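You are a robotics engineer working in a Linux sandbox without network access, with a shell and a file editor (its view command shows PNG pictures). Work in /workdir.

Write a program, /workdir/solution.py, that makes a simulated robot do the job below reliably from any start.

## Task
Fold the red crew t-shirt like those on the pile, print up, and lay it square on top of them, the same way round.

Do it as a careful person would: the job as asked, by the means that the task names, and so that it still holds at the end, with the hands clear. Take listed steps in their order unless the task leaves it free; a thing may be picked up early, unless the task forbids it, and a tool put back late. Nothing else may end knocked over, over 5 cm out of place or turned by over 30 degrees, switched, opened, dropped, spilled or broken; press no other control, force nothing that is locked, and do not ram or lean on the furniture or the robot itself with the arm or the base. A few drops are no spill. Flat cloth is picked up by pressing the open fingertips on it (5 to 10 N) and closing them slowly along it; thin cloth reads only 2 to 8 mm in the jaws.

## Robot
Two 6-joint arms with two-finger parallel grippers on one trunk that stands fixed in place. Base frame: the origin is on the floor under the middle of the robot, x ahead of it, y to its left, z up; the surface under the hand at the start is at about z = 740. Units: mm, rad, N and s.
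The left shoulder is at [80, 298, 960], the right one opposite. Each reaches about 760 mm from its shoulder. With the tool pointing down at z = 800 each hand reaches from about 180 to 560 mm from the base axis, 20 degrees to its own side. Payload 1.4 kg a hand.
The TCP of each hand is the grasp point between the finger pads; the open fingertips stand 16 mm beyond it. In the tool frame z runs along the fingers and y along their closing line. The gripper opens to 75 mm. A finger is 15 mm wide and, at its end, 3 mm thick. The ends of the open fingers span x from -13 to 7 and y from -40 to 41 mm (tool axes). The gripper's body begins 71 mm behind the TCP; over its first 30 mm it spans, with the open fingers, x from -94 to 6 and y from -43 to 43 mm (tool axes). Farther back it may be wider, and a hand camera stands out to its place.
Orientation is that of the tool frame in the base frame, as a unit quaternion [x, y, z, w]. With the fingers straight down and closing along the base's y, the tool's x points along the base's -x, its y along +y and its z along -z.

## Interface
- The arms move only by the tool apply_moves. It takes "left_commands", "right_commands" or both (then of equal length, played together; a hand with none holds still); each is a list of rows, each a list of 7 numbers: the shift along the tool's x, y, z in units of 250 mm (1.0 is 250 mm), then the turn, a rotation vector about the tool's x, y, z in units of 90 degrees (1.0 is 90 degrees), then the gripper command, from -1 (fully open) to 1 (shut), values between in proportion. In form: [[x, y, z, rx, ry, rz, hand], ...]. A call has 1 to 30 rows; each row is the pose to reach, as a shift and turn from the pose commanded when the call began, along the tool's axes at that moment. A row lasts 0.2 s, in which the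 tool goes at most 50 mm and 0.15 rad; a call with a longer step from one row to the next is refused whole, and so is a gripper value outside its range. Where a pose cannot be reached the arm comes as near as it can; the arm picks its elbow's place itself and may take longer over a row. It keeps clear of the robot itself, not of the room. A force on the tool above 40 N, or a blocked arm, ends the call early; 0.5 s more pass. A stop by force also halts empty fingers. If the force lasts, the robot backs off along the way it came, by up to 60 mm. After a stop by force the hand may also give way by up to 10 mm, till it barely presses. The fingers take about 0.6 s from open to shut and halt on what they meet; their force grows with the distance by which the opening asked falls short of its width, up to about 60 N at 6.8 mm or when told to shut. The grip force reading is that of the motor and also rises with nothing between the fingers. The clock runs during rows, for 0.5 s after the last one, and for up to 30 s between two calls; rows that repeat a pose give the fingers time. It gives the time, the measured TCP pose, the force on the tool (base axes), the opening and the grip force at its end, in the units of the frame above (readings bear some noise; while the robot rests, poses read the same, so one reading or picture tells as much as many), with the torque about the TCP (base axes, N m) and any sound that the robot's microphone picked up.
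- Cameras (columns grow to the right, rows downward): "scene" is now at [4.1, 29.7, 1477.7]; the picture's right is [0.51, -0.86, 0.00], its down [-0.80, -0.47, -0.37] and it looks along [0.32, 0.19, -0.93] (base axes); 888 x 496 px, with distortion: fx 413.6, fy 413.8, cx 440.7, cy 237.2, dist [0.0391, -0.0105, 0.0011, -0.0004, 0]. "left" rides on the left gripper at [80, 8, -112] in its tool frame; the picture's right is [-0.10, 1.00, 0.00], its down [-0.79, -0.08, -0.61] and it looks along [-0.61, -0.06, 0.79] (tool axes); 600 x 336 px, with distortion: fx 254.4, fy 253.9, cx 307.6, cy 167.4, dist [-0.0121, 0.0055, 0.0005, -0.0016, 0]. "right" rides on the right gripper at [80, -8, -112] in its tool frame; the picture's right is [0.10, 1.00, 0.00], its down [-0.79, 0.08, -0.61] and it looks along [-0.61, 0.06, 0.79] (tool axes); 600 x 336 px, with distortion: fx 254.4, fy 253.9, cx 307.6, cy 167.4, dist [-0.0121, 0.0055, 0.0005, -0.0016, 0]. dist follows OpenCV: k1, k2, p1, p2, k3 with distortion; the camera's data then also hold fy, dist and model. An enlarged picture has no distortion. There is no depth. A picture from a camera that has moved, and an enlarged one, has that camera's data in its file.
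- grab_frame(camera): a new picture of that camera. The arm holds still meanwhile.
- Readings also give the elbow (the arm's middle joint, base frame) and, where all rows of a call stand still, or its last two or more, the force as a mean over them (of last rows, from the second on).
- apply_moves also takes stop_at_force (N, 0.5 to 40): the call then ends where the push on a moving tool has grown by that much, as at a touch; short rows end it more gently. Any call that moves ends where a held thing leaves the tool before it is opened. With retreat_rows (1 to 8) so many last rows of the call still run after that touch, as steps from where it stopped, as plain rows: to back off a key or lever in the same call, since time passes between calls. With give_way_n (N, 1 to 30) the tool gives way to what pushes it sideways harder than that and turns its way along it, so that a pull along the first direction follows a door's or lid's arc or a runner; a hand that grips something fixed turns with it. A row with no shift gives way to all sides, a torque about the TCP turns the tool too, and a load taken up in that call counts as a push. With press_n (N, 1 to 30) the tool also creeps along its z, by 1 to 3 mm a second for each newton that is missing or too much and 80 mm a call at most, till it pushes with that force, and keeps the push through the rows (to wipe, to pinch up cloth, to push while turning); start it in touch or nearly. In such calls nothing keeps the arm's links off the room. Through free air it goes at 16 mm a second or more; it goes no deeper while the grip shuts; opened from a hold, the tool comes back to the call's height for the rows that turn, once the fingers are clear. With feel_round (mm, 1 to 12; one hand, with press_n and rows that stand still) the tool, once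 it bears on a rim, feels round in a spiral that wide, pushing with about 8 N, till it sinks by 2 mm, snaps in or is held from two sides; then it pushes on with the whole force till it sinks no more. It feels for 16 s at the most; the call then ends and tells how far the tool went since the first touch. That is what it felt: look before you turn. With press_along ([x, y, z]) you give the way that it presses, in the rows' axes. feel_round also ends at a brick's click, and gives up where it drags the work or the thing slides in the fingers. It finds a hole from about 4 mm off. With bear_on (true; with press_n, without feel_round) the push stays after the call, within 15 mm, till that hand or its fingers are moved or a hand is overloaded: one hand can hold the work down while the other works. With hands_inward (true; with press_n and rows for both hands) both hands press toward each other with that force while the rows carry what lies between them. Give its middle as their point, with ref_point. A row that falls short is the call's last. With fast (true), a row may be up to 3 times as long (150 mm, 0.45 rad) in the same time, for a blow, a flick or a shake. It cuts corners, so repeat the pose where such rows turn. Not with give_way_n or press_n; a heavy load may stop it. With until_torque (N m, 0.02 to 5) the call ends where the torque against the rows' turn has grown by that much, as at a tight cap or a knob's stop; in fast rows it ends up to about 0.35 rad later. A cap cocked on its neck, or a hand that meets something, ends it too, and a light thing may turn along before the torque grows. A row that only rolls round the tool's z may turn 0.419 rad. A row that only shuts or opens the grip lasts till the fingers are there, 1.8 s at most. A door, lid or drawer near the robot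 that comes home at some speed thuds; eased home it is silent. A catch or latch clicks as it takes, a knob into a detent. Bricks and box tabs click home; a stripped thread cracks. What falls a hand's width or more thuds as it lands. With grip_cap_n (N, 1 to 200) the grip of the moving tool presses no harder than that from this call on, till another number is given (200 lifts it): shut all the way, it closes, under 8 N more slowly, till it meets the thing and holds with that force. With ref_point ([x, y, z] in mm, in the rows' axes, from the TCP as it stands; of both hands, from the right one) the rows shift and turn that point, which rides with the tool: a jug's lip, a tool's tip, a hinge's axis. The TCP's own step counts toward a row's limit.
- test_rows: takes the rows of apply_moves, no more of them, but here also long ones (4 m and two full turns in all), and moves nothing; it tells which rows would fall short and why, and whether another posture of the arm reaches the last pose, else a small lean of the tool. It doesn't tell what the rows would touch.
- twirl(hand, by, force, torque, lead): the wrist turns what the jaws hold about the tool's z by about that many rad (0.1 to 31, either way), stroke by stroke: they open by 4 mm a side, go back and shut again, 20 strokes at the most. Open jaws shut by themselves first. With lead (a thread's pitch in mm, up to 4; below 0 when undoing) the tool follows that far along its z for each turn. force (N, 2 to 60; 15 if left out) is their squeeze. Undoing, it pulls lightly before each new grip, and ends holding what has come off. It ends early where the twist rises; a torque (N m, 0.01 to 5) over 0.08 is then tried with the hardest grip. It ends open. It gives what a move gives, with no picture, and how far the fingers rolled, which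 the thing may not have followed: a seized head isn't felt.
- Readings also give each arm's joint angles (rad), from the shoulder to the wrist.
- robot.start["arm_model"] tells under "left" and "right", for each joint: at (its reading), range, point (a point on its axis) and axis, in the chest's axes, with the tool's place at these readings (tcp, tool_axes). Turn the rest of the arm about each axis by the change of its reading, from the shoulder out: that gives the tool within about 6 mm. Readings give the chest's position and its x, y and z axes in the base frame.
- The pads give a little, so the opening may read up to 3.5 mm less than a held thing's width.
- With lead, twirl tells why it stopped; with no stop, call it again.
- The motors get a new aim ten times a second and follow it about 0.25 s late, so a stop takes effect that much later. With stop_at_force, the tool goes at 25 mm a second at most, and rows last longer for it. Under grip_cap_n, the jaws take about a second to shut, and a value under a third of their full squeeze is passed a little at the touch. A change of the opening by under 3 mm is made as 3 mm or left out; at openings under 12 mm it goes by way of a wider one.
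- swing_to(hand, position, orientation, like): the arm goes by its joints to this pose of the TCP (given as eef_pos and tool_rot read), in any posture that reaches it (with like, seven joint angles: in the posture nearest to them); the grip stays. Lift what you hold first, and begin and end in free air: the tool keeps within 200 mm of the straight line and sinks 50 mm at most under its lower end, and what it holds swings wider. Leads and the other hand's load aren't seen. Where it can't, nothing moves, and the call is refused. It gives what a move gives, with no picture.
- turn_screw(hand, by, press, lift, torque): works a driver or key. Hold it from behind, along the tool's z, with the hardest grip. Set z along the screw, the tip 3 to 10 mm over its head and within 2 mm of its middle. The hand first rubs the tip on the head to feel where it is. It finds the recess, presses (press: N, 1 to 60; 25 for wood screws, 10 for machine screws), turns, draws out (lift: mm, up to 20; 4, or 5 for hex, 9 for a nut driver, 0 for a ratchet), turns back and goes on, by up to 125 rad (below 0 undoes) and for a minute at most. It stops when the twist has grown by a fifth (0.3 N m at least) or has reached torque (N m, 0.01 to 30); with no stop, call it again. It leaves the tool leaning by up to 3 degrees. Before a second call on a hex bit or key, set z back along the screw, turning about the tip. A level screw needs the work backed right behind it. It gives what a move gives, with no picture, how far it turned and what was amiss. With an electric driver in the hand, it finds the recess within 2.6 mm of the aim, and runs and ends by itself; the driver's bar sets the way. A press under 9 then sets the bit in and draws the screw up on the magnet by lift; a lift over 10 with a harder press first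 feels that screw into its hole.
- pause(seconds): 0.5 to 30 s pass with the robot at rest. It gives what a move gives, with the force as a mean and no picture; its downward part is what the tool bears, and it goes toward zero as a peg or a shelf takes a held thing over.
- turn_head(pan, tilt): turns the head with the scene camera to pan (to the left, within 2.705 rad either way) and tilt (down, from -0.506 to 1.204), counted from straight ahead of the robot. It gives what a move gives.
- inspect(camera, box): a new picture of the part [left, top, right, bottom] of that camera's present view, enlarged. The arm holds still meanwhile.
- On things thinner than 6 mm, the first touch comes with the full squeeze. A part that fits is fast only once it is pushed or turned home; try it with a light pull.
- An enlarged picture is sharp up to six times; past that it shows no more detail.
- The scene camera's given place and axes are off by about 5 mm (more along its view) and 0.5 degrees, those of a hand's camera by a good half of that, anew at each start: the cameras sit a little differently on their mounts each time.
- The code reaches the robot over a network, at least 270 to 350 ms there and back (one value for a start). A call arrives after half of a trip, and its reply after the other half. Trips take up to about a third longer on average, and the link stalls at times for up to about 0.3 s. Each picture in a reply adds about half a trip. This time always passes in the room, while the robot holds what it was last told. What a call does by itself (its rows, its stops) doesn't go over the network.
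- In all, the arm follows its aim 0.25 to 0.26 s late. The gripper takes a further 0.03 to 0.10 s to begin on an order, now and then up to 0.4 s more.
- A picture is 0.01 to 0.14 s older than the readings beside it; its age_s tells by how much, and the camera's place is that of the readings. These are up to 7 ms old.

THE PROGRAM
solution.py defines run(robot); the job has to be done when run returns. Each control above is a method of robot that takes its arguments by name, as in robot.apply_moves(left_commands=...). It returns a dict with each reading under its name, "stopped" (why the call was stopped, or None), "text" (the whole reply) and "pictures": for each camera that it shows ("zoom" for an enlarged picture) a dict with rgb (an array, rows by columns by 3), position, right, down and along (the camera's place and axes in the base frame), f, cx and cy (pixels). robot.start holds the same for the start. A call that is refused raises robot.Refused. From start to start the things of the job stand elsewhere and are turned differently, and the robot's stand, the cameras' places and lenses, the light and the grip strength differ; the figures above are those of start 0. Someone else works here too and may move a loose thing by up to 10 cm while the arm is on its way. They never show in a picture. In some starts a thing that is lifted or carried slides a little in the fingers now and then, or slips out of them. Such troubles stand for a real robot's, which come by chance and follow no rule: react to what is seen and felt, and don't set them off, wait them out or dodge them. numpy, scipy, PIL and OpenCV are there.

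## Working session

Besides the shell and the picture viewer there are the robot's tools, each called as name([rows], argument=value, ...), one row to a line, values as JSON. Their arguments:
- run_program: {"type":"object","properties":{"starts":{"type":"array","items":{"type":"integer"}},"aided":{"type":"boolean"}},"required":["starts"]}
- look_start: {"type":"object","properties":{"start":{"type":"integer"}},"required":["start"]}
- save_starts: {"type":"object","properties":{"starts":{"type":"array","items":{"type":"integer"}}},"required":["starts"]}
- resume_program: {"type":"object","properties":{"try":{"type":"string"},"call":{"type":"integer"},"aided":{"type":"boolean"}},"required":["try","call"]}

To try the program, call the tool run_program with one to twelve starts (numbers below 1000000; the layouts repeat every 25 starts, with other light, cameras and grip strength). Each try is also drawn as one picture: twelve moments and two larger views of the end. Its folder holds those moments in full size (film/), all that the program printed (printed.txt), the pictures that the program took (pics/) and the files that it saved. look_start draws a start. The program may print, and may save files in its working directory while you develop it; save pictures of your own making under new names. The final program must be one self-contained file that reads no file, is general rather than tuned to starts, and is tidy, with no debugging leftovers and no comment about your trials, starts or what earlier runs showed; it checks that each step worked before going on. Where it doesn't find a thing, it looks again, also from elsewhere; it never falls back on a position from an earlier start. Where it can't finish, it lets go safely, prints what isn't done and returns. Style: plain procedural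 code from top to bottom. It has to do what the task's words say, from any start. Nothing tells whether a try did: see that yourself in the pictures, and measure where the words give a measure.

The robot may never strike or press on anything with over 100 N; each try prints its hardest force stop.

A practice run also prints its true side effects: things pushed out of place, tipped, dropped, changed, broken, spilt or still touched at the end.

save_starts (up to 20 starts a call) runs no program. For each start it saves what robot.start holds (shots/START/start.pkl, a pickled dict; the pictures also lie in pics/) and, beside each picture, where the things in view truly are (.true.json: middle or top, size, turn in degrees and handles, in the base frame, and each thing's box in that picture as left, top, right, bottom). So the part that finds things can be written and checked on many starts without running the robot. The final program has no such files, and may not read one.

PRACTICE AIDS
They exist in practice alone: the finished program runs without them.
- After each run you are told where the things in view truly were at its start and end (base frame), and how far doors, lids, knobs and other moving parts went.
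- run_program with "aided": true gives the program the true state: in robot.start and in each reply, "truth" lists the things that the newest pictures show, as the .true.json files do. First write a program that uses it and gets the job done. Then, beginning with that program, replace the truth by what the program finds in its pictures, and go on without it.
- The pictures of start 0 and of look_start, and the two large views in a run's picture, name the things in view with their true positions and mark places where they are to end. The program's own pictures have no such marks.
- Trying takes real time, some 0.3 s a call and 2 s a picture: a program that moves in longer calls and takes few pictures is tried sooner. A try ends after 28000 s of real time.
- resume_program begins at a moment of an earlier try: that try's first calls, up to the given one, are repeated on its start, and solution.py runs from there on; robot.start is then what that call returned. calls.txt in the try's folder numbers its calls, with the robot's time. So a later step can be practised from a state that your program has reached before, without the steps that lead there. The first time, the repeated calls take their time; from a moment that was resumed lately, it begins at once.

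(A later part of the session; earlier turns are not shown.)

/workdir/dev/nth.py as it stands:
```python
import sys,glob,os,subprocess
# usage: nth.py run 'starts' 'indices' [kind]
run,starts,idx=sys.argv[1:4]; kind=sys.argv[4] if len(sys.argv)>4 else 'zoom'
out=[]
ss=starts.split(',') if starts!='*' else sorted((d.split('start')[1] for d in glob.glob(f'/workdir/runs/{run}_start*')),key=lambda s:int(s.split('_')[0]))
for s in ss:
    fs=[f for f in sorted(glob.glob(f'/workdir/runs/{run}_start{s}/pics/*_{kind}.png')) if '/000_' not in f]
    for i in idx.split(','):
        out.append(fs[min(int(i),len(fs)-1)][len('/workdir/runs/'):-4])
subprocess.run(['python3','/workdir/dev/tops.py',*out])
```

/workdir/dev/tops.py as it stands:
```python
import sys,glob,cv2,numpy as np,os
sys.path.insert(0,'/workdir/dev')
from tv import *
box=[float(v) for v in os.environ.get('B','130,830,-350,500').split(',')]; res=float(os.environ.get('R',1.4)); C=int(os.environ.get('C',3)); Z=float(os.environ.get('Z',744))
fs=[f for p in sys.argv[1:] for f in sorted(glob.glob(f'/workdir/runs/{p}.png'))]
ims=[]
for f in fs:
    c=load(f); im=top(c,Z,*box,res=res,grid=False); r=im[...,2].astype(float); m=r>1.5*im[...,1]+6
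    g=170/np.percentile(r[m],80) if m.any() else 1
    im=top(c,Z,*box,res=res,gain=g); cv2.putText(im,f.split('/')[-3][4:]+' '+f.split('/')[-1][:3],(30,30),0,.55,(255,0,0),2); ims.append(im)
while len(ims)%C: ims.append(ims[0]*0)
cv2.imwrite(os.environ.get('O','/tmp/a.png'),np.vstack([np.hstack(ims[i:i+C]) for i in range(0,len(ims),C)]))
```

run_program(starts=[0,2,4,5,7,9,11,13,1,3,8,18], aided=true)

```text
start 0: the program ran to its end; ended at 78 s after 29 calls; force stops 0; side effects: none; picture: runs/008_start0/film.png
truly, at the start (base frame, mm): red crew t-shirt middle [478.0, 155.0, 757.0], its own corners (two of the hem, then the upper outer ends) [[236.0, 265.0, 742.0], [375.0, -86.0, 742.0], [610.0, -15.0, 766.0], [487.0, 338.0, 753.0]], the middle of its top edge [653.0, 185.0, 742.0], 45% lying open; folded crew t-shirt middle [536.0, -340.0, 769.0], turned -80.0 degrees; folded crew t-shirt middle [538.0, -327.0, 749.0], turned -83.0 degrees
truly, at the end (base frame, mm): red crew t-shirt middle [406.0, 82.0, 760.0], its own corners (two of the hem, then the upper outer ends) [[279.0, 110.0, 745.0], [346.0, 271.0, 741.0], [519.0, 28.0, 749.0], [409.0, -10.0, 741.0]], the middle of its top edge [551.0, -76.0, 742.0], 29% lying open

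start 2: the program ran to its end; ended at 65 s after 29 calls; force stops 0; side effects: none; picture: runs/008_start2/film.png
truly, at the start (base frame, mm): red crew t-shirt middle [415.0, 130.0, 757.0], its own corners (two of the hem, then the upper outer ends) [[194.0, 278.0, 742.0], [274.0, -91.0, 742.0], [517.0, -59.0, 766.0], [453.0, 309.0, 753.0]], the middle of its top edge [592.0, 131.0, 742.0], 45% lying open; folded crew t-shirt middle [433.0, -337.0, 769.0], turned -75.0 degrees; folded crew t-shirt middle [433.0, -330.0, 749.0], turned -78.0 degrees
truly, at the end (base frame, mm): red crew t-shirt middle [408.0, 87.0, 759.0], its own corners (two of the hem, then the upper outer ends) [[252.0, 136.0, 748.0], [387.0, 261.0, 742.0], [508.0, 45.0, 767.0], [400.0, -6.0, 744.0]], the middle of its top edge [553.0, -40.0, 746.0], 28% lying open; folded crew t-shirt middle [433.0, -337.0, 769.0], turned -75.0 degrees

start 4: the program ran to its end; ended at 79 s after 30 calls; force stops 0; side effects: none; picture: runs/008_start4/film.png
truly, at the start (base frame, mm): red crew t-shirt middle [418.0, 141.0, 757.0], its own corners (two of the hem, then the upper outer ends) [[192.0, 282.0, 742.0], [284.0, -84.0, 742.0], [526.0, -45.0, 766.0], [450.0, 321.0, 753.0]], the middle of its top edge [595.0, 148.0, 742.0], 45% lying open; folded crew t-shirt middle [452.0, -348.0, 769.0], turned -88.0 degrees; folded crew t-shirt middle [458.0, -343.0, 749.0], turned -91.0 degrees
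truly, at the end (base frame, mm): red crew t-shirt middle [429.0, 63.0, 759.0], its own corners (two of the hem, then the upper outer ends) [[516.0, -38.0, 742.0], [451.0, -27.0, 756.0], [517.0, 23.0, 766.0], [407.0, 31.0, 746.0]], the middle of its top edge [560.0, -15.0, 762.0], 22% lying open

start 5: the program ran to its end; ended at 94 s after 30 calls; force stops 0; side effects: none; picture: runs/008_start5/film.png
truly, at the start (base frame, mm): red crew t-shirt middle [476.0, 36.0, 757.0], its own corners (two of the hem, then the upper outer ends) [[243.0, 166.0, 742.0], [352.0, -195.0, 742.0], [592.0, -145.0, 766.0], [499.0, 217.0, 753.0]], the middle of its top edge [652.0, 51.0, 742.0], 46% lying open; folded crew t-shirt middle [424.0, -433.0, 769.0], turned -77.0 degrees; folded crew t-shirt middle [425.0, -424.0, 749.0], turned -80.0 degrees
truly, at the end (base frame, mm): red crew t-shirt middle [404.0, 110.0, 759.0], its own corners (two of the hem, then the upper outer ends) [[330.0, 83.0, 742.0], [387.0, 226.0, 754.0], [510.0, 42.0, 759.0], [382.0, 58.0, 746.0]], the middle of its top edge [556.0, -45.0, 747.0], 26% lying open; folded crew t-shirt middle [424.0, -433.0, 769.0], turned -77.0 degrees; folded crew t-shirt middle [425.0, -424.0, 749.0], turned -80.0 degrees

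start 7: the program ran to its end; ended at 73 s after 30 calls; force stops 0; side effects: none; picture: runs/008_start7/film.png
truly, at the start (base frame, mm): red crew t-shirt middle [470.0, -24.0, 757.0], its own corners (two of the hem, then the upper outer ends) [[243.0, 115.0, 742.0], [337.0, -250.0, 742.0], [579.0, -209.0, 766.0], [501.0, 156.0, 753.0]], the middle of its top edge [647.0, -16.0, 742.0], 45% lying open; folded crew t-shirt middle [470.0, -487.0, 769.0], turned -96.0 degrees; folded crew t-shirt middle [475.0, -489.0, 749.0], turned -98.0 degrees
truly, at the end (base frame, mm): red crew t-shirt middle [424.0, 78.0, 760.0], its own corners (two of the hem, then the upper outer ends) [[410.0, -8.0, 741.0], [438.0, -11.0, 754.0], [485.0, 30.0, 756.0], [379.0, 75.0, 743.0]], the middle of its top edge [593.0, -24.0, 747.0], 24% lying open; folded crew t-shirt middle [470.0, -487.0, 769.0], turned -96.0 degrees; folded crew t-shirt middle [475.0, -489.0, 749.0], turned -98.0 degrees

start 9: the program ran to its end; ended at 84 s after 31 calls; force stops 0; side effects: none; picture: runs/008_start9/film.png
truly, at the start (base frame, mm): red crew t-shirt middle [513.0, 157.0, 757.0], its own corners (two of the hem, then the upper outer ends) [[292.0, 305.0, 742.0], [372.0, -64.0, 742.0], [615.0, -32.0, 766.0], [551.0, 336.0, 753.0]], the middle of its top edge [690.0, 158.0, 742.0], 45% lying open; folded crew t-shirt middle [513.0, -342.0, 769.0], turned -91.0 degrees; folded crew t-shirt middle [519.0, -341.0, 749.0], turned -94.0 degrees
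truly, at the end (base frame, mm): red crew t-shirt middle [435.0, 169.0, 751.0], its own corners (two of the hem, then the upper outer ends) [[582.0, 375.0, 750.0], [521.0, -64.0, 742.0], [495.0, -66.0, 748.0], [518.0, 384.0, 747.0]], the middle of its top edge [615.0, 169.0, 759.0], 46% lying open; folded crew t-shirt middle [519.0, -341.0, 749.0], turned -94.0 degrees; folded crew t-shirt middle [513.0, -342.0, 769.0], turned -91.0 degrees
Refused('row 1 steps farther than a row can; nothing moved')

start 11: the program ran to its end; ended at 109 s after 52 calls; force stops 0; side effects: none; picture: runs/008_start11/film.png
truly, at the start (base frame, mm): red crew t-shirt middle [473.0, 103.0, 757.0], its own corners (two of the hem, then the upper outer ends) [[241.0, 234.0, 742.0], [348.0, -128.0, 742.0], [589.0, -78.0, 766.0], [497.0, 284.0, 753.0]], the middle of its top edge [649.0, 117.0, 742.0], 45% lying open; folded crew t-shirt middle [478.0, -356.0, 769.0], turned -95.0 degrees; folded crew t-shirt middle [482.0, -359.0, 749.0], turned -97.0 degrees
truly, at the end (base frame, mm): red crew t-shirt middle [432.0, 158.0, 747.0], its own corners (two of the hem, then the upper outer ends) [[581.0, 396.0, 742.0], [535.0, -78.0, 741.0], [478.0, -80.0, 741.0], [490.0, 404.0, 741.0]], the middle of its top edge [616.0, 161.0, 742.0], 50% lying open

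start 13: the program ran to its end; ended at 91 s after 33 calls; force stops 0; side effects: none; picture: runs/008_start13/film.png
truly, at the start (base frame, mm): red crew t-shirt middle [466.0, 126.0, 757.0], its own corners (two of the hem, then the upper outer ends) [[281.0, 317.0, 742.0], [282.0, -60.0, 742.0], [526.0, -81.0, 766.0], [541.0, 293.0, 753.0]], the middle of its top edge [640.0, 89.0, 742.0], 46% lying open; folded crew t-shirt middle [438.0, -398.0, 769.0], turned -93.0 degrees; folded crew t-shirt middle [443.0, -399.0, 749.0], turned -96.0 degrees
truly, at the end (base frame, mm): red crew t-shirt middle [405.0, 84.0, 761.0], its own corners (two of the hem, then the upper outer ends) [[278.0, 123.0, 743.0], [397.0, 249.0, 742.0], [517.0, 48.0, 758.0], [462.0, 6.0, 741.0]], the middle of its top edge [571.0, -70.0, 761.0], 27% lying open; folded crew t-shirt middle [438.0, -398.0, 769.0], turned -93.0 degrees; folded crew t-shirt middle [443.0, -399.0, 749.0], turned -96.0 degrees

start 1: the program ran to its end; ended at 79 s after 68 calls; force stops 3, the hardest at 43 N; side effects: crew pile was pushed out of place; picture: runs/008_start1/film.png
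truly, at the start (base frame, mm): red crew t-shirt middle [481.0, 16.0, 757.0], its own corners (two of the hem, then the upper outer ends) [[251.0, 149.0, 742.0], [354.0, -213.0, 742.0], [595.0, -166.0, 766.0], [508.0, 197.0, 753.0]], the middle of its top edge [658.0, 28.0, 742.0], 45% lying open; folded crew t-shirt middle [527.0, -475.0, 769.0], turned -89.0 degrees; folded crew t-shirt middle [532.0, -471.0, 749.0], turned -92.0 degrees
truly, at the end (base frame, mm): red crew t-shirt middle [481.0, 16.0, 757.0], its own corners (two of the hem, then the upper outer ends) [[251.0, 149.0, 742.0], [354.0, -213.0, 742.0], [595.0, -166.0, 766.0], [508.0, 197.0, 753.0]], the middle of its top edge [658.0, 28.0, 742.0], 45% lying open
truly, parts that move: top steel drawer unit drawer slides from 0 (shut) to 445 (open) mm: 0 at the start, 0 to 0 on the way, 0 at the end; second steel drawer unit drawer slides from 0 (shut) to 445 (open) mm: 0 at the start, 0 to 0 on the way, 0 at the end

start 3: the program ran to its end; ended at 75 s after 68 calls; force stops 1, the hardest at 40 N; side effects: none; picture: runs/008_start3/film.png
truly, at the start (base frame, mm): red crew t-shirt middle [444.0, 7.0, 757.0], its own corners (two of the hem, then the upper outer ends) [[208.0, 130.0, 742.0], [327.0, -228.0, 742.0], [566.0, -170.0, 766.0], [463.0, 189.0, 753.0]], the middle of its top edge [620.0, 27.0, 742.0], 45% lying open; folded crew t-shirt middle [393.0, -484.0, 769.0], turned -72.0 degrees; folded crew t-shirt middle [393.0, -482.0, 749.0], turned -74.0 degrees
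truly, at the end (base frame, mm): red crew t-shirt middle [444.0, 7.0, 757.0], its own corners (two of the hem, then the upper outer ends) [[208.0, 130.0, 742.0], [327.0, -228.0, 742.0], [566.0, -170.0, 766.0], [463.0, 189.0, 753.0]], the middle of its top edge [620.0, 27.0, 742.0], 45% lying open; folded crew t-shirt middle [396.0, -507.0, 769.0], turned -74.0 degrees; folded crew t-shirt middle [405.0, -527.0, 749.0], turned -71.0 degrees
truly, parts that move: top steel drawer unit drawer slides from 0 (shut) to 445 (open) mm: 0 at the start, 0 to 0 on the way, 0 at the end; second steel drawer unit drawer slides from 0 (shut) to 445 (open) mm: 0 at the start, 0 to 0 on the way, 0 at the end

start 8: the program ran to its end; ended at 76 s after 68 calls; force stops 0; side effects: none; picture: runs/008_start8/film.png
truly, at the start (base frame, mm): red crew t-shirt middle [414.0, -40.0, 757.0], its own corners (two of the hem, then the upper outer ends) [[180.0, 86.0, 742.0], [294.0, -273.0, 742.0], [534.0, -219.0, 766.0], [434.0, 142.0, 753.0]], the middle of its top edge [590.0, -22.0, 742.0], 45% lying open; folded crew t-shirt middle [478.0, -509.0, 769.0], turned -95.0 degrees; folded crew t-shirt middle [483.0, -512.0, 749.0], turned -98.0 degrees
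truly, at the end (base frame, mm): red crew t-shirt middle [414.0, -40.0, 757.0], its own corners (two of the hem, then the upper outer ends) [[180.0, 86.0, 742.0], [294.0, -273.0, 742.0], [534.0, -219.0, 766.0], [434.0, 142.0, 753.0]], the middle of its top edge [590.0, -22.0, 742.0], 45% lying open; folded crew t-shirt middle [489.0, -526.0, 769.0], turned -98.0 degrees; folded crew t-shirt middle [487.0, -540.0, 749.0], turned -97.0 degrees
truly, parts that move: top steel drawer unit drawer slides from 0 (shut) to 445 (open) mm: 0 at the start, 0 to 0 on the way, 0 at the end

start 18: the program ran to its end; ended at 57 s after 24 calls; force stops 3, the hardest at 40 N; side effects: crew pile was pushed out of place; picture: runs/008_start18/film.png
truly, at the start (base frame, mm): red crew t-shirt middle [436.0, 8.0, 757.0], its own corners (two of the hem, then the upper outer ends) [[201.0, 133.0, 742.0], [317.0, -226.0, 742.0], [556.0, -170.0, 766.0], [456.0, 190.0, 753.0]], the middle of its top edge [612.0, 26.0, 742.0], 45% lying open; folded crew t-shirt middle [506.0, -504.0, 769.0], turned -85.0 degrees; folded crew t-shirt middle [509.0, -495.0, 749.0], turned -87.0 degrees
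truly, at the end (base frame, mm): red crew t-shirt middle [436.0, 8.0, 757.0], its own corners (two of the hem, then the upper outer ends) [[201.0, 133.0, 742.0], [317.0, -226.0, 742.0], [556.0, -170.0, 766.0], [456.0, 190.0, 753.0]], the middle of its top edge [612.0, 26.0, 742.0], 45% lying open
truly, parts that move: top steel drawer unit drawer slides from 0 (shut) to 445 (open) mm: 0 at the start, 0 to 0 on the way, 0 at the end; second steel drawer unit drawer slides from 0 (shut) to 445 (open) mm: 0 at the start, 0 to 0 on the way, 0 at the end
```

```bash
cd /workdir; B=180,760,-200,520 R=1.7 C=4 python3 dev/nth.py 008 0,2,4,5,7,13,9,11 1,2; for s in 0 2 4 5 7 9 11 13; do echo == $s; grep -v "carry\|hover\|released\|truth\|^pile" runs/008_start$s/log.txt | cut -c1-230; done
```

```text
== 0
{'close': (0.0,), 'span': 640, 'st': (200, 155), 'yaw': 90, 'shake': 0, 'c': 0, 'inset': 22, 'open': 40, 'over': 5}
waist left 234.0
waist right 240.0
pinch {'left': (([374., 373.]), 99, (99, 0)), 'right': (([489., -60.]), 99, (99, 0))}
[17s/64] closed | l (368,368,757) e(5,-1,6) F(-0,-0,3) w2.1 g35 | r (483,-66,761) e(6,4,20) F(1,1,6) w2.1 g51
[18s/85] raised | l (372,368,774) e(-3,-2,-1) F(-0,0,-1) w2.1 g35 | r (485,-65,773) e(-4,-2,-4) F(-0,-0,-1) w2.1 g50
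panel (([485.58, 148.78]), ([ 1.  , -0.08])) waist [207.0, 194.0, 190.0] top [161.0, 186.0, 171.0, 187.0, 162.0] sides [(244.0, 241.0), (255.0, 275.0), (268.0, 281.0)]
pinch {'left': (([303.,  25.]), -5, (-5, 0)), 'right': (([555.,   5.]), -5, (-5, 26))}
[54s/593] closed | l (292,26,761) e(-1,-9,12) F(1,0,3) w2.3 g10 | r (541,9,766) e(14,12,40) F(-2,-2,8) w3.6 g13
[55s/628] raised | l (294,24,775) e(-6,-2,-0) F(0,0,-1) w2.3 g10 | r (542,7,776) e(-3,2,1) F(9,5,-2) w3.6 g13
== 2
{'close': (0.0,), 'span': 640, 'st': (200, 160), 'yaw': 0, 'shake': 0, 'c': 1, 'inset': 22, 'open': 40, 'over': 5}
waist left 235.0
waist right 240.0
pinch {'left': (([341., 362.]), -1, (-1, 0)), 'right': (([377., -85.]), -1, (-1, 0))}
[15s/71] closed | l (330,358,759) e(2,-1,6) F(0,0,3) w2.2 g59 | r (372,-85,759) e(8,8,11) F(0,-1,4) w2.2 g59
[16s/96] raised | l (332,359,773) e(-6,-3,-1) F(-1,0,-2) w2.2 g59 | r (373,-85,773) e(-1,0,-2) F(0,0,-1) w2.2 g58
panel (([484.33, 148.71]), ([ 1.  , -0.07])) waist [199.0, 200.0, 198.0] top [159.0, 188.0, 172.0, 187.0, 158.0] sides [(241.0, 221.0), (260.0, 240.0), (265.0, 263.0)]
pinch {'left': (([295.,  24.]), -4, (-4, 0)), 'right': (([539.,   6.]), -4, (-4, 24))}
[41s/382] closed | l (289,22,764) e(4,-12,15) F(0,-1,5) w2.0 g59 | r (527,9,763) e(15,11,35) F(5,4,7) w2.9 g58
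[42s/414] raised | l (289,22,774) e(-3,-2,-1) F(1,-0,-2) w2.0 g59 | r (525,9,771) e(-4,2,-4) F(-5,-4,-0) w2.8 g59
== 4
{'close': (0.0,), 'span': 640, 'st': (185, 155), 'yaw': 90, 'shake': 1, 'c': 2, 'inset': 22, 'open': 40, 'over': 15}
waist left 220.0
waist right 238.0
pinch {'left': (([352., 352.]), 91, (91, 0)), 'right': (([388., -78.]), 91, (91, 0))}
[22s/153] closed | l (347,345,760) e(5,-3,2) F(1,-0,-0) w2.0 g49 | r (381,-82,758) e(4,5,5) F(-2,-2,2) w2.3 g53
[23s/174] raised | l (352,345,774) e(0,-3,0) F(-0,2,-1) w2.0 g49 | r (385,-81,772) e(-3,0,-3) F(2,1,-3) w2.3 g52
panel (([476.31, 158.07]), ([ 1.  , -0.01])) waist [183.0, 190.0, 201.0] top [144.0, 179.0, 169.0, 178.0, 156.0] sides [(236.0, 235.0), (239.0, 266.0), (262.0, 279.0)]
pinch {'left': (([292.,  22.]), 0, (0, 0)), 'right': (([534.,  20.]), 0, (0, 24))}
[55s/553] closed | l (280,29,761) e(-2,-2,6) F(-2,2,2) w2.2 g49 | r (521,20,760) e(14,10,26) F(1,-0,3) w3.6 g41
[56s/583] raised | l (282,26,773) e(-7,5,-2) F(0,1,-1) w2.2 g50 | r (523,20,775) e(-2,0,-0) F(-3,-3,-1) w3.6 g42
== 5
{'close': (0.0,), 'span': 640, 'st': (190, 160), 'yaw': 0, 'shake': 1, 'c': 2, 'inset': 30, 'open': 50, 'over': 15}
waist left 223.0
waist right 239.0
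pinch {'left': (([391., 245.]), 5, (5, 0)), 'right': (([ 457., -185.]), 5, (5, 0))}
[25s/213] closed | l (377,247,761) e(-0,-0,4) F(3,-1,-0) w3.5 g20 | r (446,-186,758) e(4,2,6) F(0,1,2) w2.0 g52
[26s/233] raised | l (383,245,776) e(-5,0,2) F(-0,-1,-1) w3.2 g19 | r (451,-185,772) e(-3,0,-4) F(2,1,-1) w2.0 g52
panel (([479.73, 154.11]), ([ 1.  , -0.05])) waist [204.0, 205.0, 202.0] top [159.0, 186.0, 168.0, 186.0, 159.0] sides [(233.0, 235.0), (243.0, 267.0), (248.0, 284.0)]
pinch {'left': (([289.,  25.]), -3, (-3, 0)), 'right': (([522.,  14.]), -3, (-3, 20))}
[70s/962] closed | l (283,28,764) e(4,-7,9) F(1,0,1) w6.2 g46 | r (516,18,765) e(19,13,28) F(6,6,5) w3.5 g14
[72s/1026] raised | l (284,27,777) e(-2,2,2) F(0,2,-1) w6.2 g46 | r (513,16,774) e(-1,1,-2) F(-7,-6,-0) w3.5 g14
== 7
{'close': (0.0,), 'span': 640, 'st': (168, 155), 'yaw': 90, 'shake': 1, 'c': 1, 'inset': 30, 'open': 50, 'over': 5}
waist left 206.0
waist right 237.0
pinch {'left': (([401., 171.]), 92, (92, 0)), 'right': (([ 430., -243.]), 92, (92, 0))}
[16s/63] closed | l (398,169,761) e(8,-5,13) F(-1,-0,3) w2.0 g59 | r (421,-246,756) e(3,1,8) F(-1,-1,3) w1.1 g49
[17s/85] raised | l (398,168,776) e(-3,-0,1) F(-0,-1,-2) w2.0 g58 | r (427,-246,774) e(-3,0,-1) F(2,1,-2) w1.1 g49
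panel (([465.97, 170.85]), ([1.  , 0.07])) waist [192.0, 206.0, 218.0] top [134.0, 170.0, 162.0, 176.0, 152.0] sides [(235.0, 227.0), (237.0, 255.0), (256.0, 275.0)]
pinch {'left': (([276.,  19.]), 4, (4, 0)), 'right': (([493.,  34.]), 4, (4, 18))}
[48s/412] closed | l (266,27,760) e(-1,-1,10) F(0,3,6) w2.8 g59 | r (484,21,761) e(14,-3,29) F(-0,-4,7) w3.6 g59
[50s/439] raised | l (267,28,770) e(-7,10,-5) F(-1,2,-1) w2.8 g59 | r (485,21,772) e(-0,-13,-4) F(2,-2,-1) w3.6 g59
== 9
{'close': (0.0,), 'span': 640, 'st': (177, 177), 'yaw': 90, 'shake': 1, 'c': 2, 'inset': 22, 'open': 40, 'over': 5, 'first': 1}
pinch {'right': (([404., -70.]), -1, (-1, 0)), 'left': (([389., 382.]), -1, (-1, 0))}
[21s/245] closed | l (377,377,760) e(1,-2,4) F(0,-0,-0) w3.3 g51 | r (402,-63,766) e(11,14,14) F(2,1,4) w2.6 g24
[22s/281] raised | l (384,379,776) e(-2,-3,1) F(-1,-1,-1) w3.3 g51 | r (402,-63,778) e(1,6,2) F(-2,-2,-1) w2.6 g23
waist left 187.0
waist right 242.0
pinch {'left': (([348., 318.]), 109, (109, 0)), 'right': (([479., -61.]), 109, (109, 0))}
[55s/672] closed | l (352,315,762) e(14,-0,4) F(0,-0,2) w2.0 g42 | r (472,-66,759) e(4,5,13) F(0,0,3) w2.0 g51
[57s/707] raised | l (350,314,774) e(1,-2,-0) F(-0,1,-1) w2.0 g42 | r (476,-64,778) e(-4,-0,1) F(6,6,-0) w2.0 g51
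panel (([440.88, 196.84]), ([1.  , 0.03])) waist [158.0, 174.0, 175.0] top [167.0, 177.0, 183.0, 190.0, 174.0] sides [(193.0, 258.0), (205.0, 283.0), (229.0, 296.0)]
pinch {'left': (([288.,  54.]), 2, (2, 0)), 'right': (([556.,  62.]), 2, (2, 36))}
   EXTRA None {'right hand out of reach, approached as far as the arm can': 'row 2 (row 2: the arm would meet the other arm; short by 3.0 mm and 0.017 rad)'}
Traceback (most recent call last):
  File "solution.py", line 592, in run
    side_folds(robot, pile, *find_shirt(photo(robot), pile))
    ~~~~~~~~~~^^^^^^^^^^^^^^^^^^^^^^^^^^^^^^^^^^^^^^^^^^^^^^
  File "solution.py", line 478, in side_folds
    pinch(robot, {'left': (chest + a * up, angle_of(up), up), 'right': (chest + b * up, angle_of(up), -up)}, opening=P['open'])
    ~~~~~^^^^^^^^^^^^^^^^^^^^^^^^^^^^^^^^^^^^^^^^^^^^^^^^^^^^^^^^^^^^^^^^^^^^^^^^^^^^^^^^^^^^^^^^^^^^^^^^^^^^^^^^^^^^^^^^^^^^^^
  File "solution.py", line 249, in pinch
    send(robot, rows, **({'grip_cap_n': 45} if P['c'] == 1 else {}))
    ~~~~^^^^^^^^^^^^^^^^^^^^^^^^^^^^^^^^^^^^^^^^^^^^^^^^^^^^^^^^^^^^
  File "solution.py", line 133, in send
    reply = robot.apply_moves(**args, **options)
Refused: row 1 steps farther than a row can; nothing moved

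== 11
{'close': (0.0,), 'span': 640, 'st': (177, 177), 'yaw': 90, 'shake': 0, 'c': 1, 'inset': 30, 'open': 32, 'over': 15, 'first': 1}
pinch {'right': (([ 379., -119.]), 4, (4, 0)), 'left': (([331., 334.]), 4, (4, 0))}
[14s/78] closed | l (326,332,758) e(7,-1,4) F(-0,-1,3) w2.2 g45 | r (372,-113,766) e(6,12,16) F(1,2,3) w4.5 g58
[16s/106] raised | l (329,331,774) e(1,-3,-0) F(-0,0,-1) w2.2 g45 | r (375,-116,776) e(-2,3,1) F(-2,0,0) w4.4 g59
waist left 244.0
waist right 242.0
pinch {'left': (([319., 352.]), 92, (92, 0)), 'right': (([ 336., -106.]), 92, (92, 0))}
[43s/418] closed | l (313,345,758) e(3,-2,4) F(-1,-0,1) w0.0 g32 | r (333,-110,760) e(6,5,9) F(1,-1,2) w2.9 g59
[44s/439] raised | l (319,346,775) e(-0,-3,1) F(0,1,-3) w0.0 g31 | r (337,-109,778) e(1,-0,3) F(-1,1,-2) w2.9 g59
pinch {'left': (([319., 346.]), 92, (92, 0))}
[49s/521] closed | l (313,339,758) e(5,-2,5) F(-1,-1,2) w2.9 g59 | r (337,-108,778) e(1,1,3) F(0,-0,-0) w2.9 g59
[50s/541] raised | l (320,340,775) e(0,-3,1) F(2,1,-2) w2.9 g60 | r (337,-108,778) e(1,1,3) F(0,0,-1) w2.9 g59
panel (([448.92, 168.98]), ([1.  , 0.01])) waist [168.0, 166.0, 169.0] top [167.0, 197.0, 179.0, 196.0, 170.0] sides [(241.0, 248.0), (267.0, 270.0), (298.0, 297.0)]
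pinch {'left': (([299.,  30.]), 0, (0, 0)), 'right': (([565.,  32.]), 0, (0, 32))}
   EXTRA None {'right hand out of reach, approached as far as the arm can': 'row 3 (row 3: the arm would meet the other arm; short by 3.0 mm and 0.017 rad)'}
   EXTRA None {'right hand out of reach, approached as far as the arm can': 'row 1 (row 1: the arm would meet the other arm; short by 17.0 mm and 0.017 rad)'}
[74s/761] closed | l (298,30,796) e(9,-9,46) F(0,-0,0) w32.8 g0 | r (555,32,810) e(0,0,0) F(-7,-5,-0) w32.8 g0
   EXTRA None {'left hand out of reach, approached as far as the arm can': 'row 1 (row 1: the arm would meet the other arm; short by 9.0 mm and 0.017 rad)', 'right hand out of reach, approached as far as the arm can': 'row 1 (row 
[76s/762] raised | l (298,30,797) e(0,0,0) F(-3,3,0) w0.0 g3 | r (555,32,798) e(0,0,0) F(-4,-4,2) w0.0 g17
pinch {'left': (([305.,  30.]), 0, (0, 0)), 'right': (([559.,  32.]), 0, (0, 30))}
   EXTRA None {'left hand out of reach, approached as far as the arm can': 'row 1 (row 1: the arm would meet the other arm; short by 12.0 mm and 0.0 rad)'}
   EXTRA None {'right hand out of reach, approached as far as the arm can': 'row 1 (row 1: the arm would meet the other arm; short by 13.0 mm and 0.0 rad)'}
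[78s/765] closed | l (303,28,799) e(10,-13,53) F(-1,1,1) w38.0 g0 | r (547,29,805) e(0,0,0) F(2,2,-1) w38.0 g0
   EXTRA None {'left hand out of reach, approached as far as the arm can': 'row 1 (row 1: the arm would meet the other arm; short by 17.0 mm and 0.017 rad)', 'right hand out of reach, approached as far as the arm can': 'row 1 (row
[80s/766] raised | l (305,28,799) e(0,0,0) F(3,-4,-1) w0.0 g35 | r (546,30,796) e(0,0,0) F(9,6,-1) w0.0 g40
pinch {'left': (([311.,  30.]), 0, (0, 0)), 'right': (([553.,  32.]), 0, (0, 30))}
   EXTRA None {'left hand out of reach, approached as far as the arm can': 'row 1 (row 1: the arm would meet the other arm; short by 11.0 mm and 0.017 rad)'}
   EXTRA None {'right hand out of reach, approached as far as the arm can': 'row 1 (row 1: the arm would meet the other arm; short by 15.0 mm and 0.0 rad)'}
[82s/770] closed | l (306,30,798) e(9,-13,54) F(1,-1,1) w44.5 g0 | r (547,31,805) e(0,0,0) F(2,1,-0) w43.6 g0
   EXTRA None {'left hand out of reach, approached as far as the arm can': 'row 1 (row 1: the arm would meet the other arm; short by 16.0 mm and 0.035 rad)', 'right hand out of reach, approached as far as the arm can': 'row 1 (row
[84s/772] raised | l (305,30,797) e(0,0,0) F(-2,1,-2) w0.0 g45 | r (547,33,803) e(0,0,0) F(9,6,1) w0.0 g45
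pinch {'left': (([317.,  30.]), 0, (0, 0)), 'right': (([547.,  32.]), 0, (0, 28))}
   EXTRA None {'left hand out of reach, approached as far as the arm can': 'row 1 (row 1: the arm would meet the other arm; short by 16.0 mm and 0.017 rad)'}
   EXTRA None {'right hand out of reach, approached as far as the arm can': 'row 1 (row 1: the arm would meet the other arm; short by 13.0 mm and 0.0 rad)'}
[87s/776] closed | l (307,33,794) e(6,-12,52) F(-9,3,3) w50.1 g0 | r (548,27,804) e(0,0,0) F(2,-1,-3) w49.8 g0
   EXTRA stopped in row 1 (left hand): the arm was blocked (hand on the other arm); the commanded pose is now the measured one {'left hand out of reach, approached as far as the arm can': 'row 1 (row 1: the arm would meet the othe
[88s/777] raised | l (303,34,795) e(0,0,0) F(-0,1,-0) w36.0 g0 | r (550,26,804) e(0,0,0) F(4,2,0) w31.5 g0
== 13
{'close': (0.0,), 'span': 640, 'st': (200, 150), 'yaw': 90, 'shake': 1, 'c': 2, 'inset': 30, 'open': 32, 'over': 5}
waist left 233.0
waist right 238.0
pinch {'left': (([445., 369.]), 77, (77, 0)), 'right': (([397., -74.]), 77, (77, 0))}
[22s/152] closed | l (438,365,759) e(6,1,6) F(1,-1,1) w2.0 g59 | r (392,-82,760) e(6,1,7) F(1,-1,0) w0.0 g45
[23s/174] raised | l (446,365,773) e(1,-1,-2) F(5,2,-1) w2.0 g59 | r (398,-78,779) e(2,-1,3) F(1,-1,-1) w0.0 g45
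pinch {'right': (([398., -68.]), 77, (77, 0))}
[30s/282] closed | l (445,366,773) e(1,-1,-2) F(1,0,-1) w2.0 g59 | r (392,-76,760) e(7,3,11) F(1,1,3) w2.9 g59
[31s/305] raised | l (445,366,773) e(1,-1,-2) F(1,1,0) w2.0 g59 | r (399,-72,777) e(1,-1,2) F(1,1,-1) w2.9 g59
panel (([479.93, 135.84]), ([ 1.  , -0.08])) waist [201.0, 192.0, 181.0] top [157.0, 185.0, 169.0, 184.0, 161.0] sides [(253.0, 237.0), (266.0, 262.0), (279.0, 269.0)]
pinch {'left': (([306.,  12.]), -5, (-5, 0)), 'right': (([559.,  -9.]), -5, (-5, 26))}
[67s/785] closed | l (301,10,762) e(5,-11,8) F(-1,1,4) w1.8 g59 | r (549,-6,762) e(19,11,29) F(1,2,7) w2.0 g59
[68s/811] raised | l (301,9,771) e(-2,-3,-4) F(-1,2,-0) w1.8 g60 | r (548,-8,772) e(-1,-0,-3) F(8,7,-1) w2.0 g59
```

View /tmp/a.png

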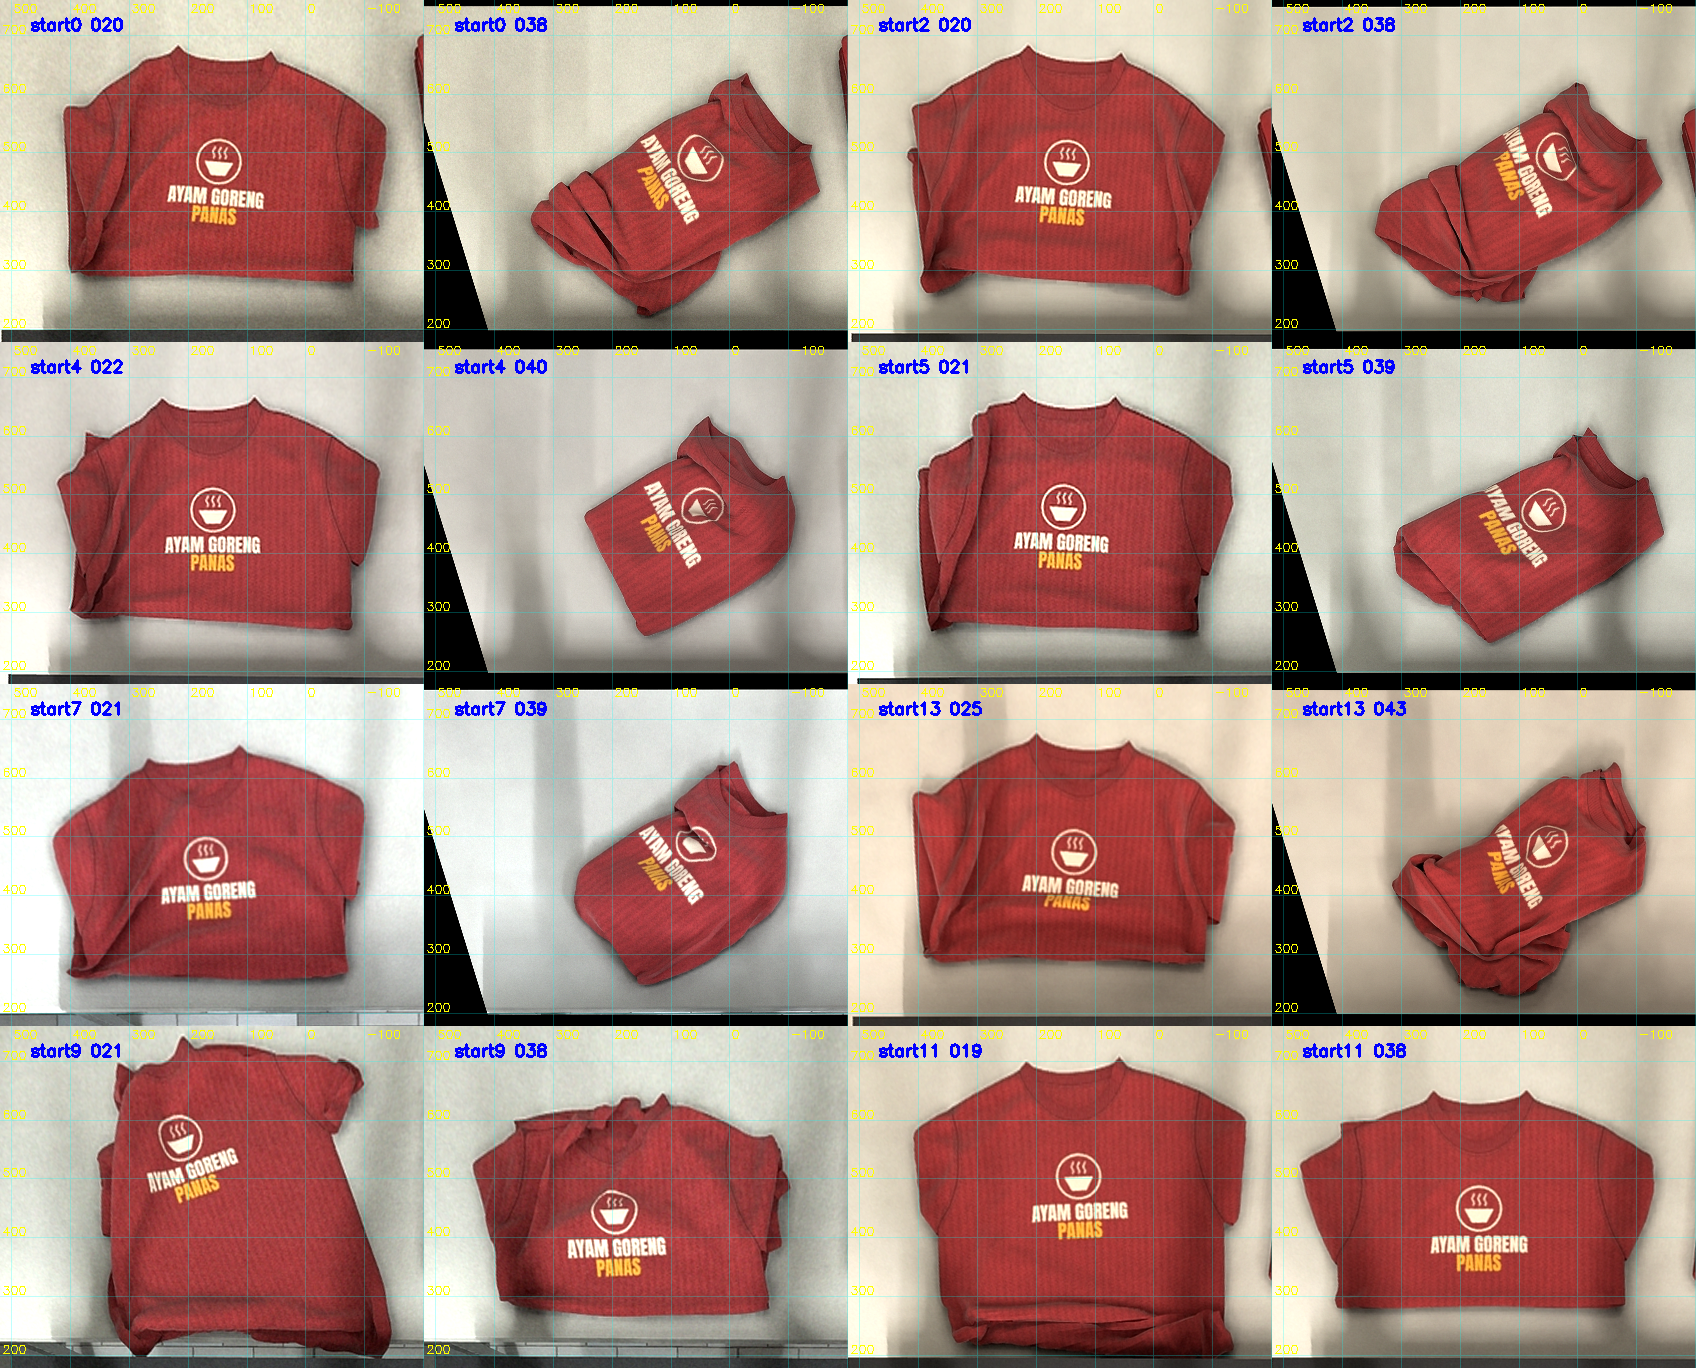

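```bash
cd /workdir; python3 - <<'E'
import glob,cv2,numpy as np
rows=[]
for s in (0,4,5,7):
    fs=sorted(f for f in glob.glob(f'runs/008_start{s}/pics/*_scene.png'))[-4:]
    rows.append(np.hstack([np.clip(cv2.imread(f)[20:380,200:640]*1.4,0,255).astype(np.uint8) for f in fs]))
cv2.imwrite('/tmp/a.png',np.vstack(rows))
E
for s in 0 4 7; do echo == $s; tail -16 runs/008_start$s/log.txt | cut -c1-230; done
```

```text
== 0
panel (([485.58, 148.78]), ([ 1.  , -0.08])) waist [207.0, 194.0, 190.0] top [161.0, 186.0, 171.0, 187.0, 162.0] sides [(244.0, 241.0), (255.0, 275.0), (268.0, 281.0)]
pinch {'left': (([303.,  25.]), -5, (-5, 0)), 'right': (([555.,   5.]), -5, (-5, 26))}
[40s/322] carry | l (296,21,894) e(-4,-5,4) F(-4,4,-1) w40.0 g0 | r (542,3,895) e(-4,2,7) F(-9,-6,-2) w40.0 g0
[41s/323] hover | l (295,20,822) e(-5,-6,6) F(1,-0,1) w40.0 g0 | r (539,5,820) e(-6,-0,3) F(-0,-0,0) w40.0 g0
[54s/593] closed | l (292,26,761) e(-1,-9,12) F(1,0,3) w2.3 g10 | r (541,9,766) e(14,12,40) F(-2,-2,8) w3.6 g13
[55s/628] raised | l (294,24,775) e(-6,-2,-0) F(0,0,-1) w2.3 g10 | r (542,7,776) e(-3,2,1) F(9,5,-2) w3.6 g13
[61s/754] carry | l (307,165,1268) e(-5,-6,0) F(-0,-0,-5) w2.6 g10 | r (438,-66,1267) e(-5,2,-2) F(3,2,4) w3.4 g12
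   truth {centre: [370, 61, 1023], top_z: 1277, own_corners: [[292, 114, 761], [365, 223, 937], [381, -37, 1060], [413, 6, 787]], lies_open: 0.12, neck: [508, -92, 1114]}
[65s/818] carry | l (490,260,1024) e(-5,-8,3) F(6,-2,2) w2.6 g10 | r (613,34,1018) e(-7,0,2) F(-6,-3,-2) w3.4 g12
   truth {centre: [477, 121, 824], top_z: 1020, own_corners: [[288, 117, 747], [375, 291, 742], [547, 41, 810], [432, 3, 741]], lies_open: 0.28, neck: [673, 16, 849]}
[69s/895] carry | l (265,127,778) e(-1,-6,4) F(2,-0,2) w2.6 g10 | r (394,-88,776) e(-3,7,2) F(2,0,-1) w3.4 g12
   truth {centre: [404, 81, 760], top_z: 799, own_corners: [[278, 108, 743], [346, 271, 741], [519, 28, 749], [409, -10, 741]], lies_open: 0.29, neck: [548, -76, 742]}
[73s/950] carry | l (260,130,834) e(-6,-3,0) F(0,-1,-1) w30.4 g0 | r (391,-92,834) e(-7,2,0) F(-0,0,-3) w30.4 g0
[73s/950] released | l (260,130,834) e(-6,-3,0) F(0,-1,-1) w30.4 g0 | r (391,-92,834) e(-7,2,0) F(-0,0,-3) w30.4 g0
[77s/953] carry | l (116,554,1001) e(-3,-4,1) F(-0,-4,-3) w30.4 g0 | r (116,-555,997) e(-2,2,-3) F(-1,5,-4) w30.4 g0
   truth {centre: [406, 82, 760], top_z: 796, own_corners: [[279, 110, 745], [346, 271, 741], [519, 28, 749], [409, -10, 741]], lies_open: 0.29, neck: [551, -76, 742]}
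== 4
panel (([476.31, 158.07]), ([ 1.  , -0.01])) waist [183.0, 190.0, 201.0] top [144.0, 179.0, 169.0, 178.0, 156.0] sides [(236.0, 235.0), (239.0, 266.0), (262.0, 279.0)]
pinch {'left': (([292.,  22.]), 0, (0, 0)), 'right': (([534.,  20.]), 0, (0, 24))}
[48s/446] carry | l (289,24,892) e(0,2,2) F(-3,4,-1) w40.0 g0 | r (524,14,898) e(-2,-2,10) F(-8,-5,-2) w40.1 g0
[49s/447] hover | l (286,27,818) e(-3,5,1) F(-1,-0,1) w39.8 g0 | r (527,16,826) e(2,-3,9) F(-3,-4,1) w40.1 g0
[55s/553] closed | l (280,29,761) e(-2,-2,6) F(-2,2,2) w2.2 g49 | r (521,20,760) e(14,10,26) F(1,-0,3) w3.6 g41
[56s/583] raised | l (282,26,773) e(-7,5,-2) F(0,1,-1) w2.2 g50 | r (523,20,775) e(-2,0,-0) F(-3,-3,-1) w3.6 g42
[62s/710] carry | l (308,179,1266) e(2,-1,-1) F(-0,1,-3) w2.2 g49 | r (426,-50,1265) e(-6,1,-4) F(4,2,5) w3.1 g38
   truth {centre: [392, 45, 1091], top_z: 1282, own_corners: [[496, -60, 911], [418, -40, 1171], [386, -44, 1080], [422, 59, 804]], lies_open: 0.11, neck: [470, -64, 1105]}
[66s/799] carry | l (500,281,1021) e(2,-1,1) F(1,-2,1) w2.0 g48 | r (610,58,1014) e(-8,1,-1) F(-8,-4,-2) w3.1 g38
   truth {centre: [540, 125, 860], top_z: 1024, own_corners: [[555, -21, 742], [596, 57, 919], [568, 48, 827], [438, 42, 747]], lies_open: 0.17, neck: [678, 58, 841]}
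[70s/905] carry | l (264,142,777) e(4,-0,3) F(1,0,2) w2.0 g49 | r (387,-70,778) e(1,6,4) F(-1,-1,2) w3.1 g38
   truth {centre: [427, 62, 759], top_z: 806, own_corners: [[516, -38, 742], [448, -27, 752], [516, 22, 766], [407, 31, 746]], lies_open: 0.21, neck: [554, -18, 764]}
[74s/972] carry | l (261,145,833) e(0,3,-1) F(-1,1,-2) w30.1 g0 | r (380,-73,836) e(-7,3,2) F(0,1,-2) w30.1 g0
[74s/972] released | l (261,145,833) e(0,3,-1) F(-1,1,-2) w30.1 g0 | r (380,-73,836) e(-7,3,2) F(0,1,-2) w30.1 g0
[78s/986] carry | l (120,558,1000) e(2,1,0) F(0,-2,-2) w30.1 g0 | r (118,-557,1003) e(-0,0,3) F(-1,3,-3) w30.1 g0
   truth {centre: [429, 63, 759], top_z: 807, own_corners: [[516, -38, 742], [451, -27, 756], [517, 23, 766], [407, 31, 746]], lies_open: 0.22, neck: [560, -15, 762]}
== 7
panel (([465.97, 170.85]), ([1.  , 0.07])) waist [192.0, 206.0, 218.0] top [134.0, 170.0, 162.0, 176.0, 152.0] sides [(235.0, 227.0), (237.0, 255.0), (256.0, 275.0)]
pinch {'left': (([276.,  19.]), 4, (4, 0)), 'right': (([493.,  34.]), 4, (4, 18))}
[43s/343] carry | l (276,20,889) e(-1,2,-1) F(-2,2,-2) w49.8 g0 | r (490,28,898) e(4,-3,10) F(8,4,3) w50.1 g0
[44s/345] hover | l (269,28,816) e(-4,9,-0) F(-1,2,2) w49.8 g0 | r (486,19,820) e(1,-14,4) F(-0,-3,-0) w50.1 g0
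[48s/412] closed | l (266,27,760) e(-1,-1,10) F(0,3,6) w2.8 g59 | r (484,21,761) e(14,-3,29) F(-0,-4,7) w3.6 g59
[50s/439] raised | l (267,28,770) e(-7,10,-5) F(-1,2,-1) w2.8 g59 | r (485,21,772) e(-0,-13,-4) F(2,-2,-1) w3.6 g59
[55s/547] carry | l (299,190,1266) e(1,-5,-2) F(1,0,-0) w2.5 g59 | r (412,-12,1264) e(-1,3,-6) F(-1,1,-3) w3.4 g59
   truth {centre: [384, 65, 1075], top_z: 1275, own_corners: [[382, -34, 883], [409, -22, 1181], [376, -32, 1098], [403, 95, 778]], lies_open: 0.12, neck: [496, -78, 1058]}
[59s/623] carry | l (482,290,1020) e(1,-2,-1) F(-8,-0,-4) w2.5 g59 | r (586,88,1015) e(-2,0,-1) F(-1,-1,-1) w3.4 g59
   truth {centre: [523, 139, 851], top_z: 1020, own_corners: [[443, 4, 759], [581, 80, 927], [548, 68, 844], [413, 94, 747]], lies_open: 0.18, neck: [658, 20, 800]}
[64s/732] carry | l (258,152,775) e(6,-5,1) F(3,-1,0) w2.5 g59 | r (374,-34,778) e(8,5,4) F(4,3,-2) w3.1 g59
   truth {centre: [423, 77, 760], top_z: 797, own_corners: [[410, -8, 741], [438, -13, 756], [484, 29, 756], [379, 75, 742]], lies_open: 0.23, neck: [592, -25, 746]}
[68s/810] carry | l (250,157,831) e(-2,0,-3) F(1,1,-2) w30.5 g0 | r (368,-39,834) e(2,1,0) F(5,1,-1) w30.2 g0
[68s/810] released | l (250,157,831) e(-2,0,-3) F(1,1,-2) w30.5 g0 | r (368,-39,834) e(2,1,0) F(5,1,-1) w30.2 g0
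[73s/815] carry | l (117,556,999) e(-1,-1,-1) F(-1,-4,-3) w30.5 g0 | r (120,-556,1000) e(2,1,0) F(-2,5,-3) w30.2 g0
   truth {centre: [424, 78, 760], top_z: 797, own_corners: [[410, -8, 741], [438, -11, 754], [485, 30, 756], [379, 75, 743]], lies_open: 0.24, neck: [593, -24, 747]}
```

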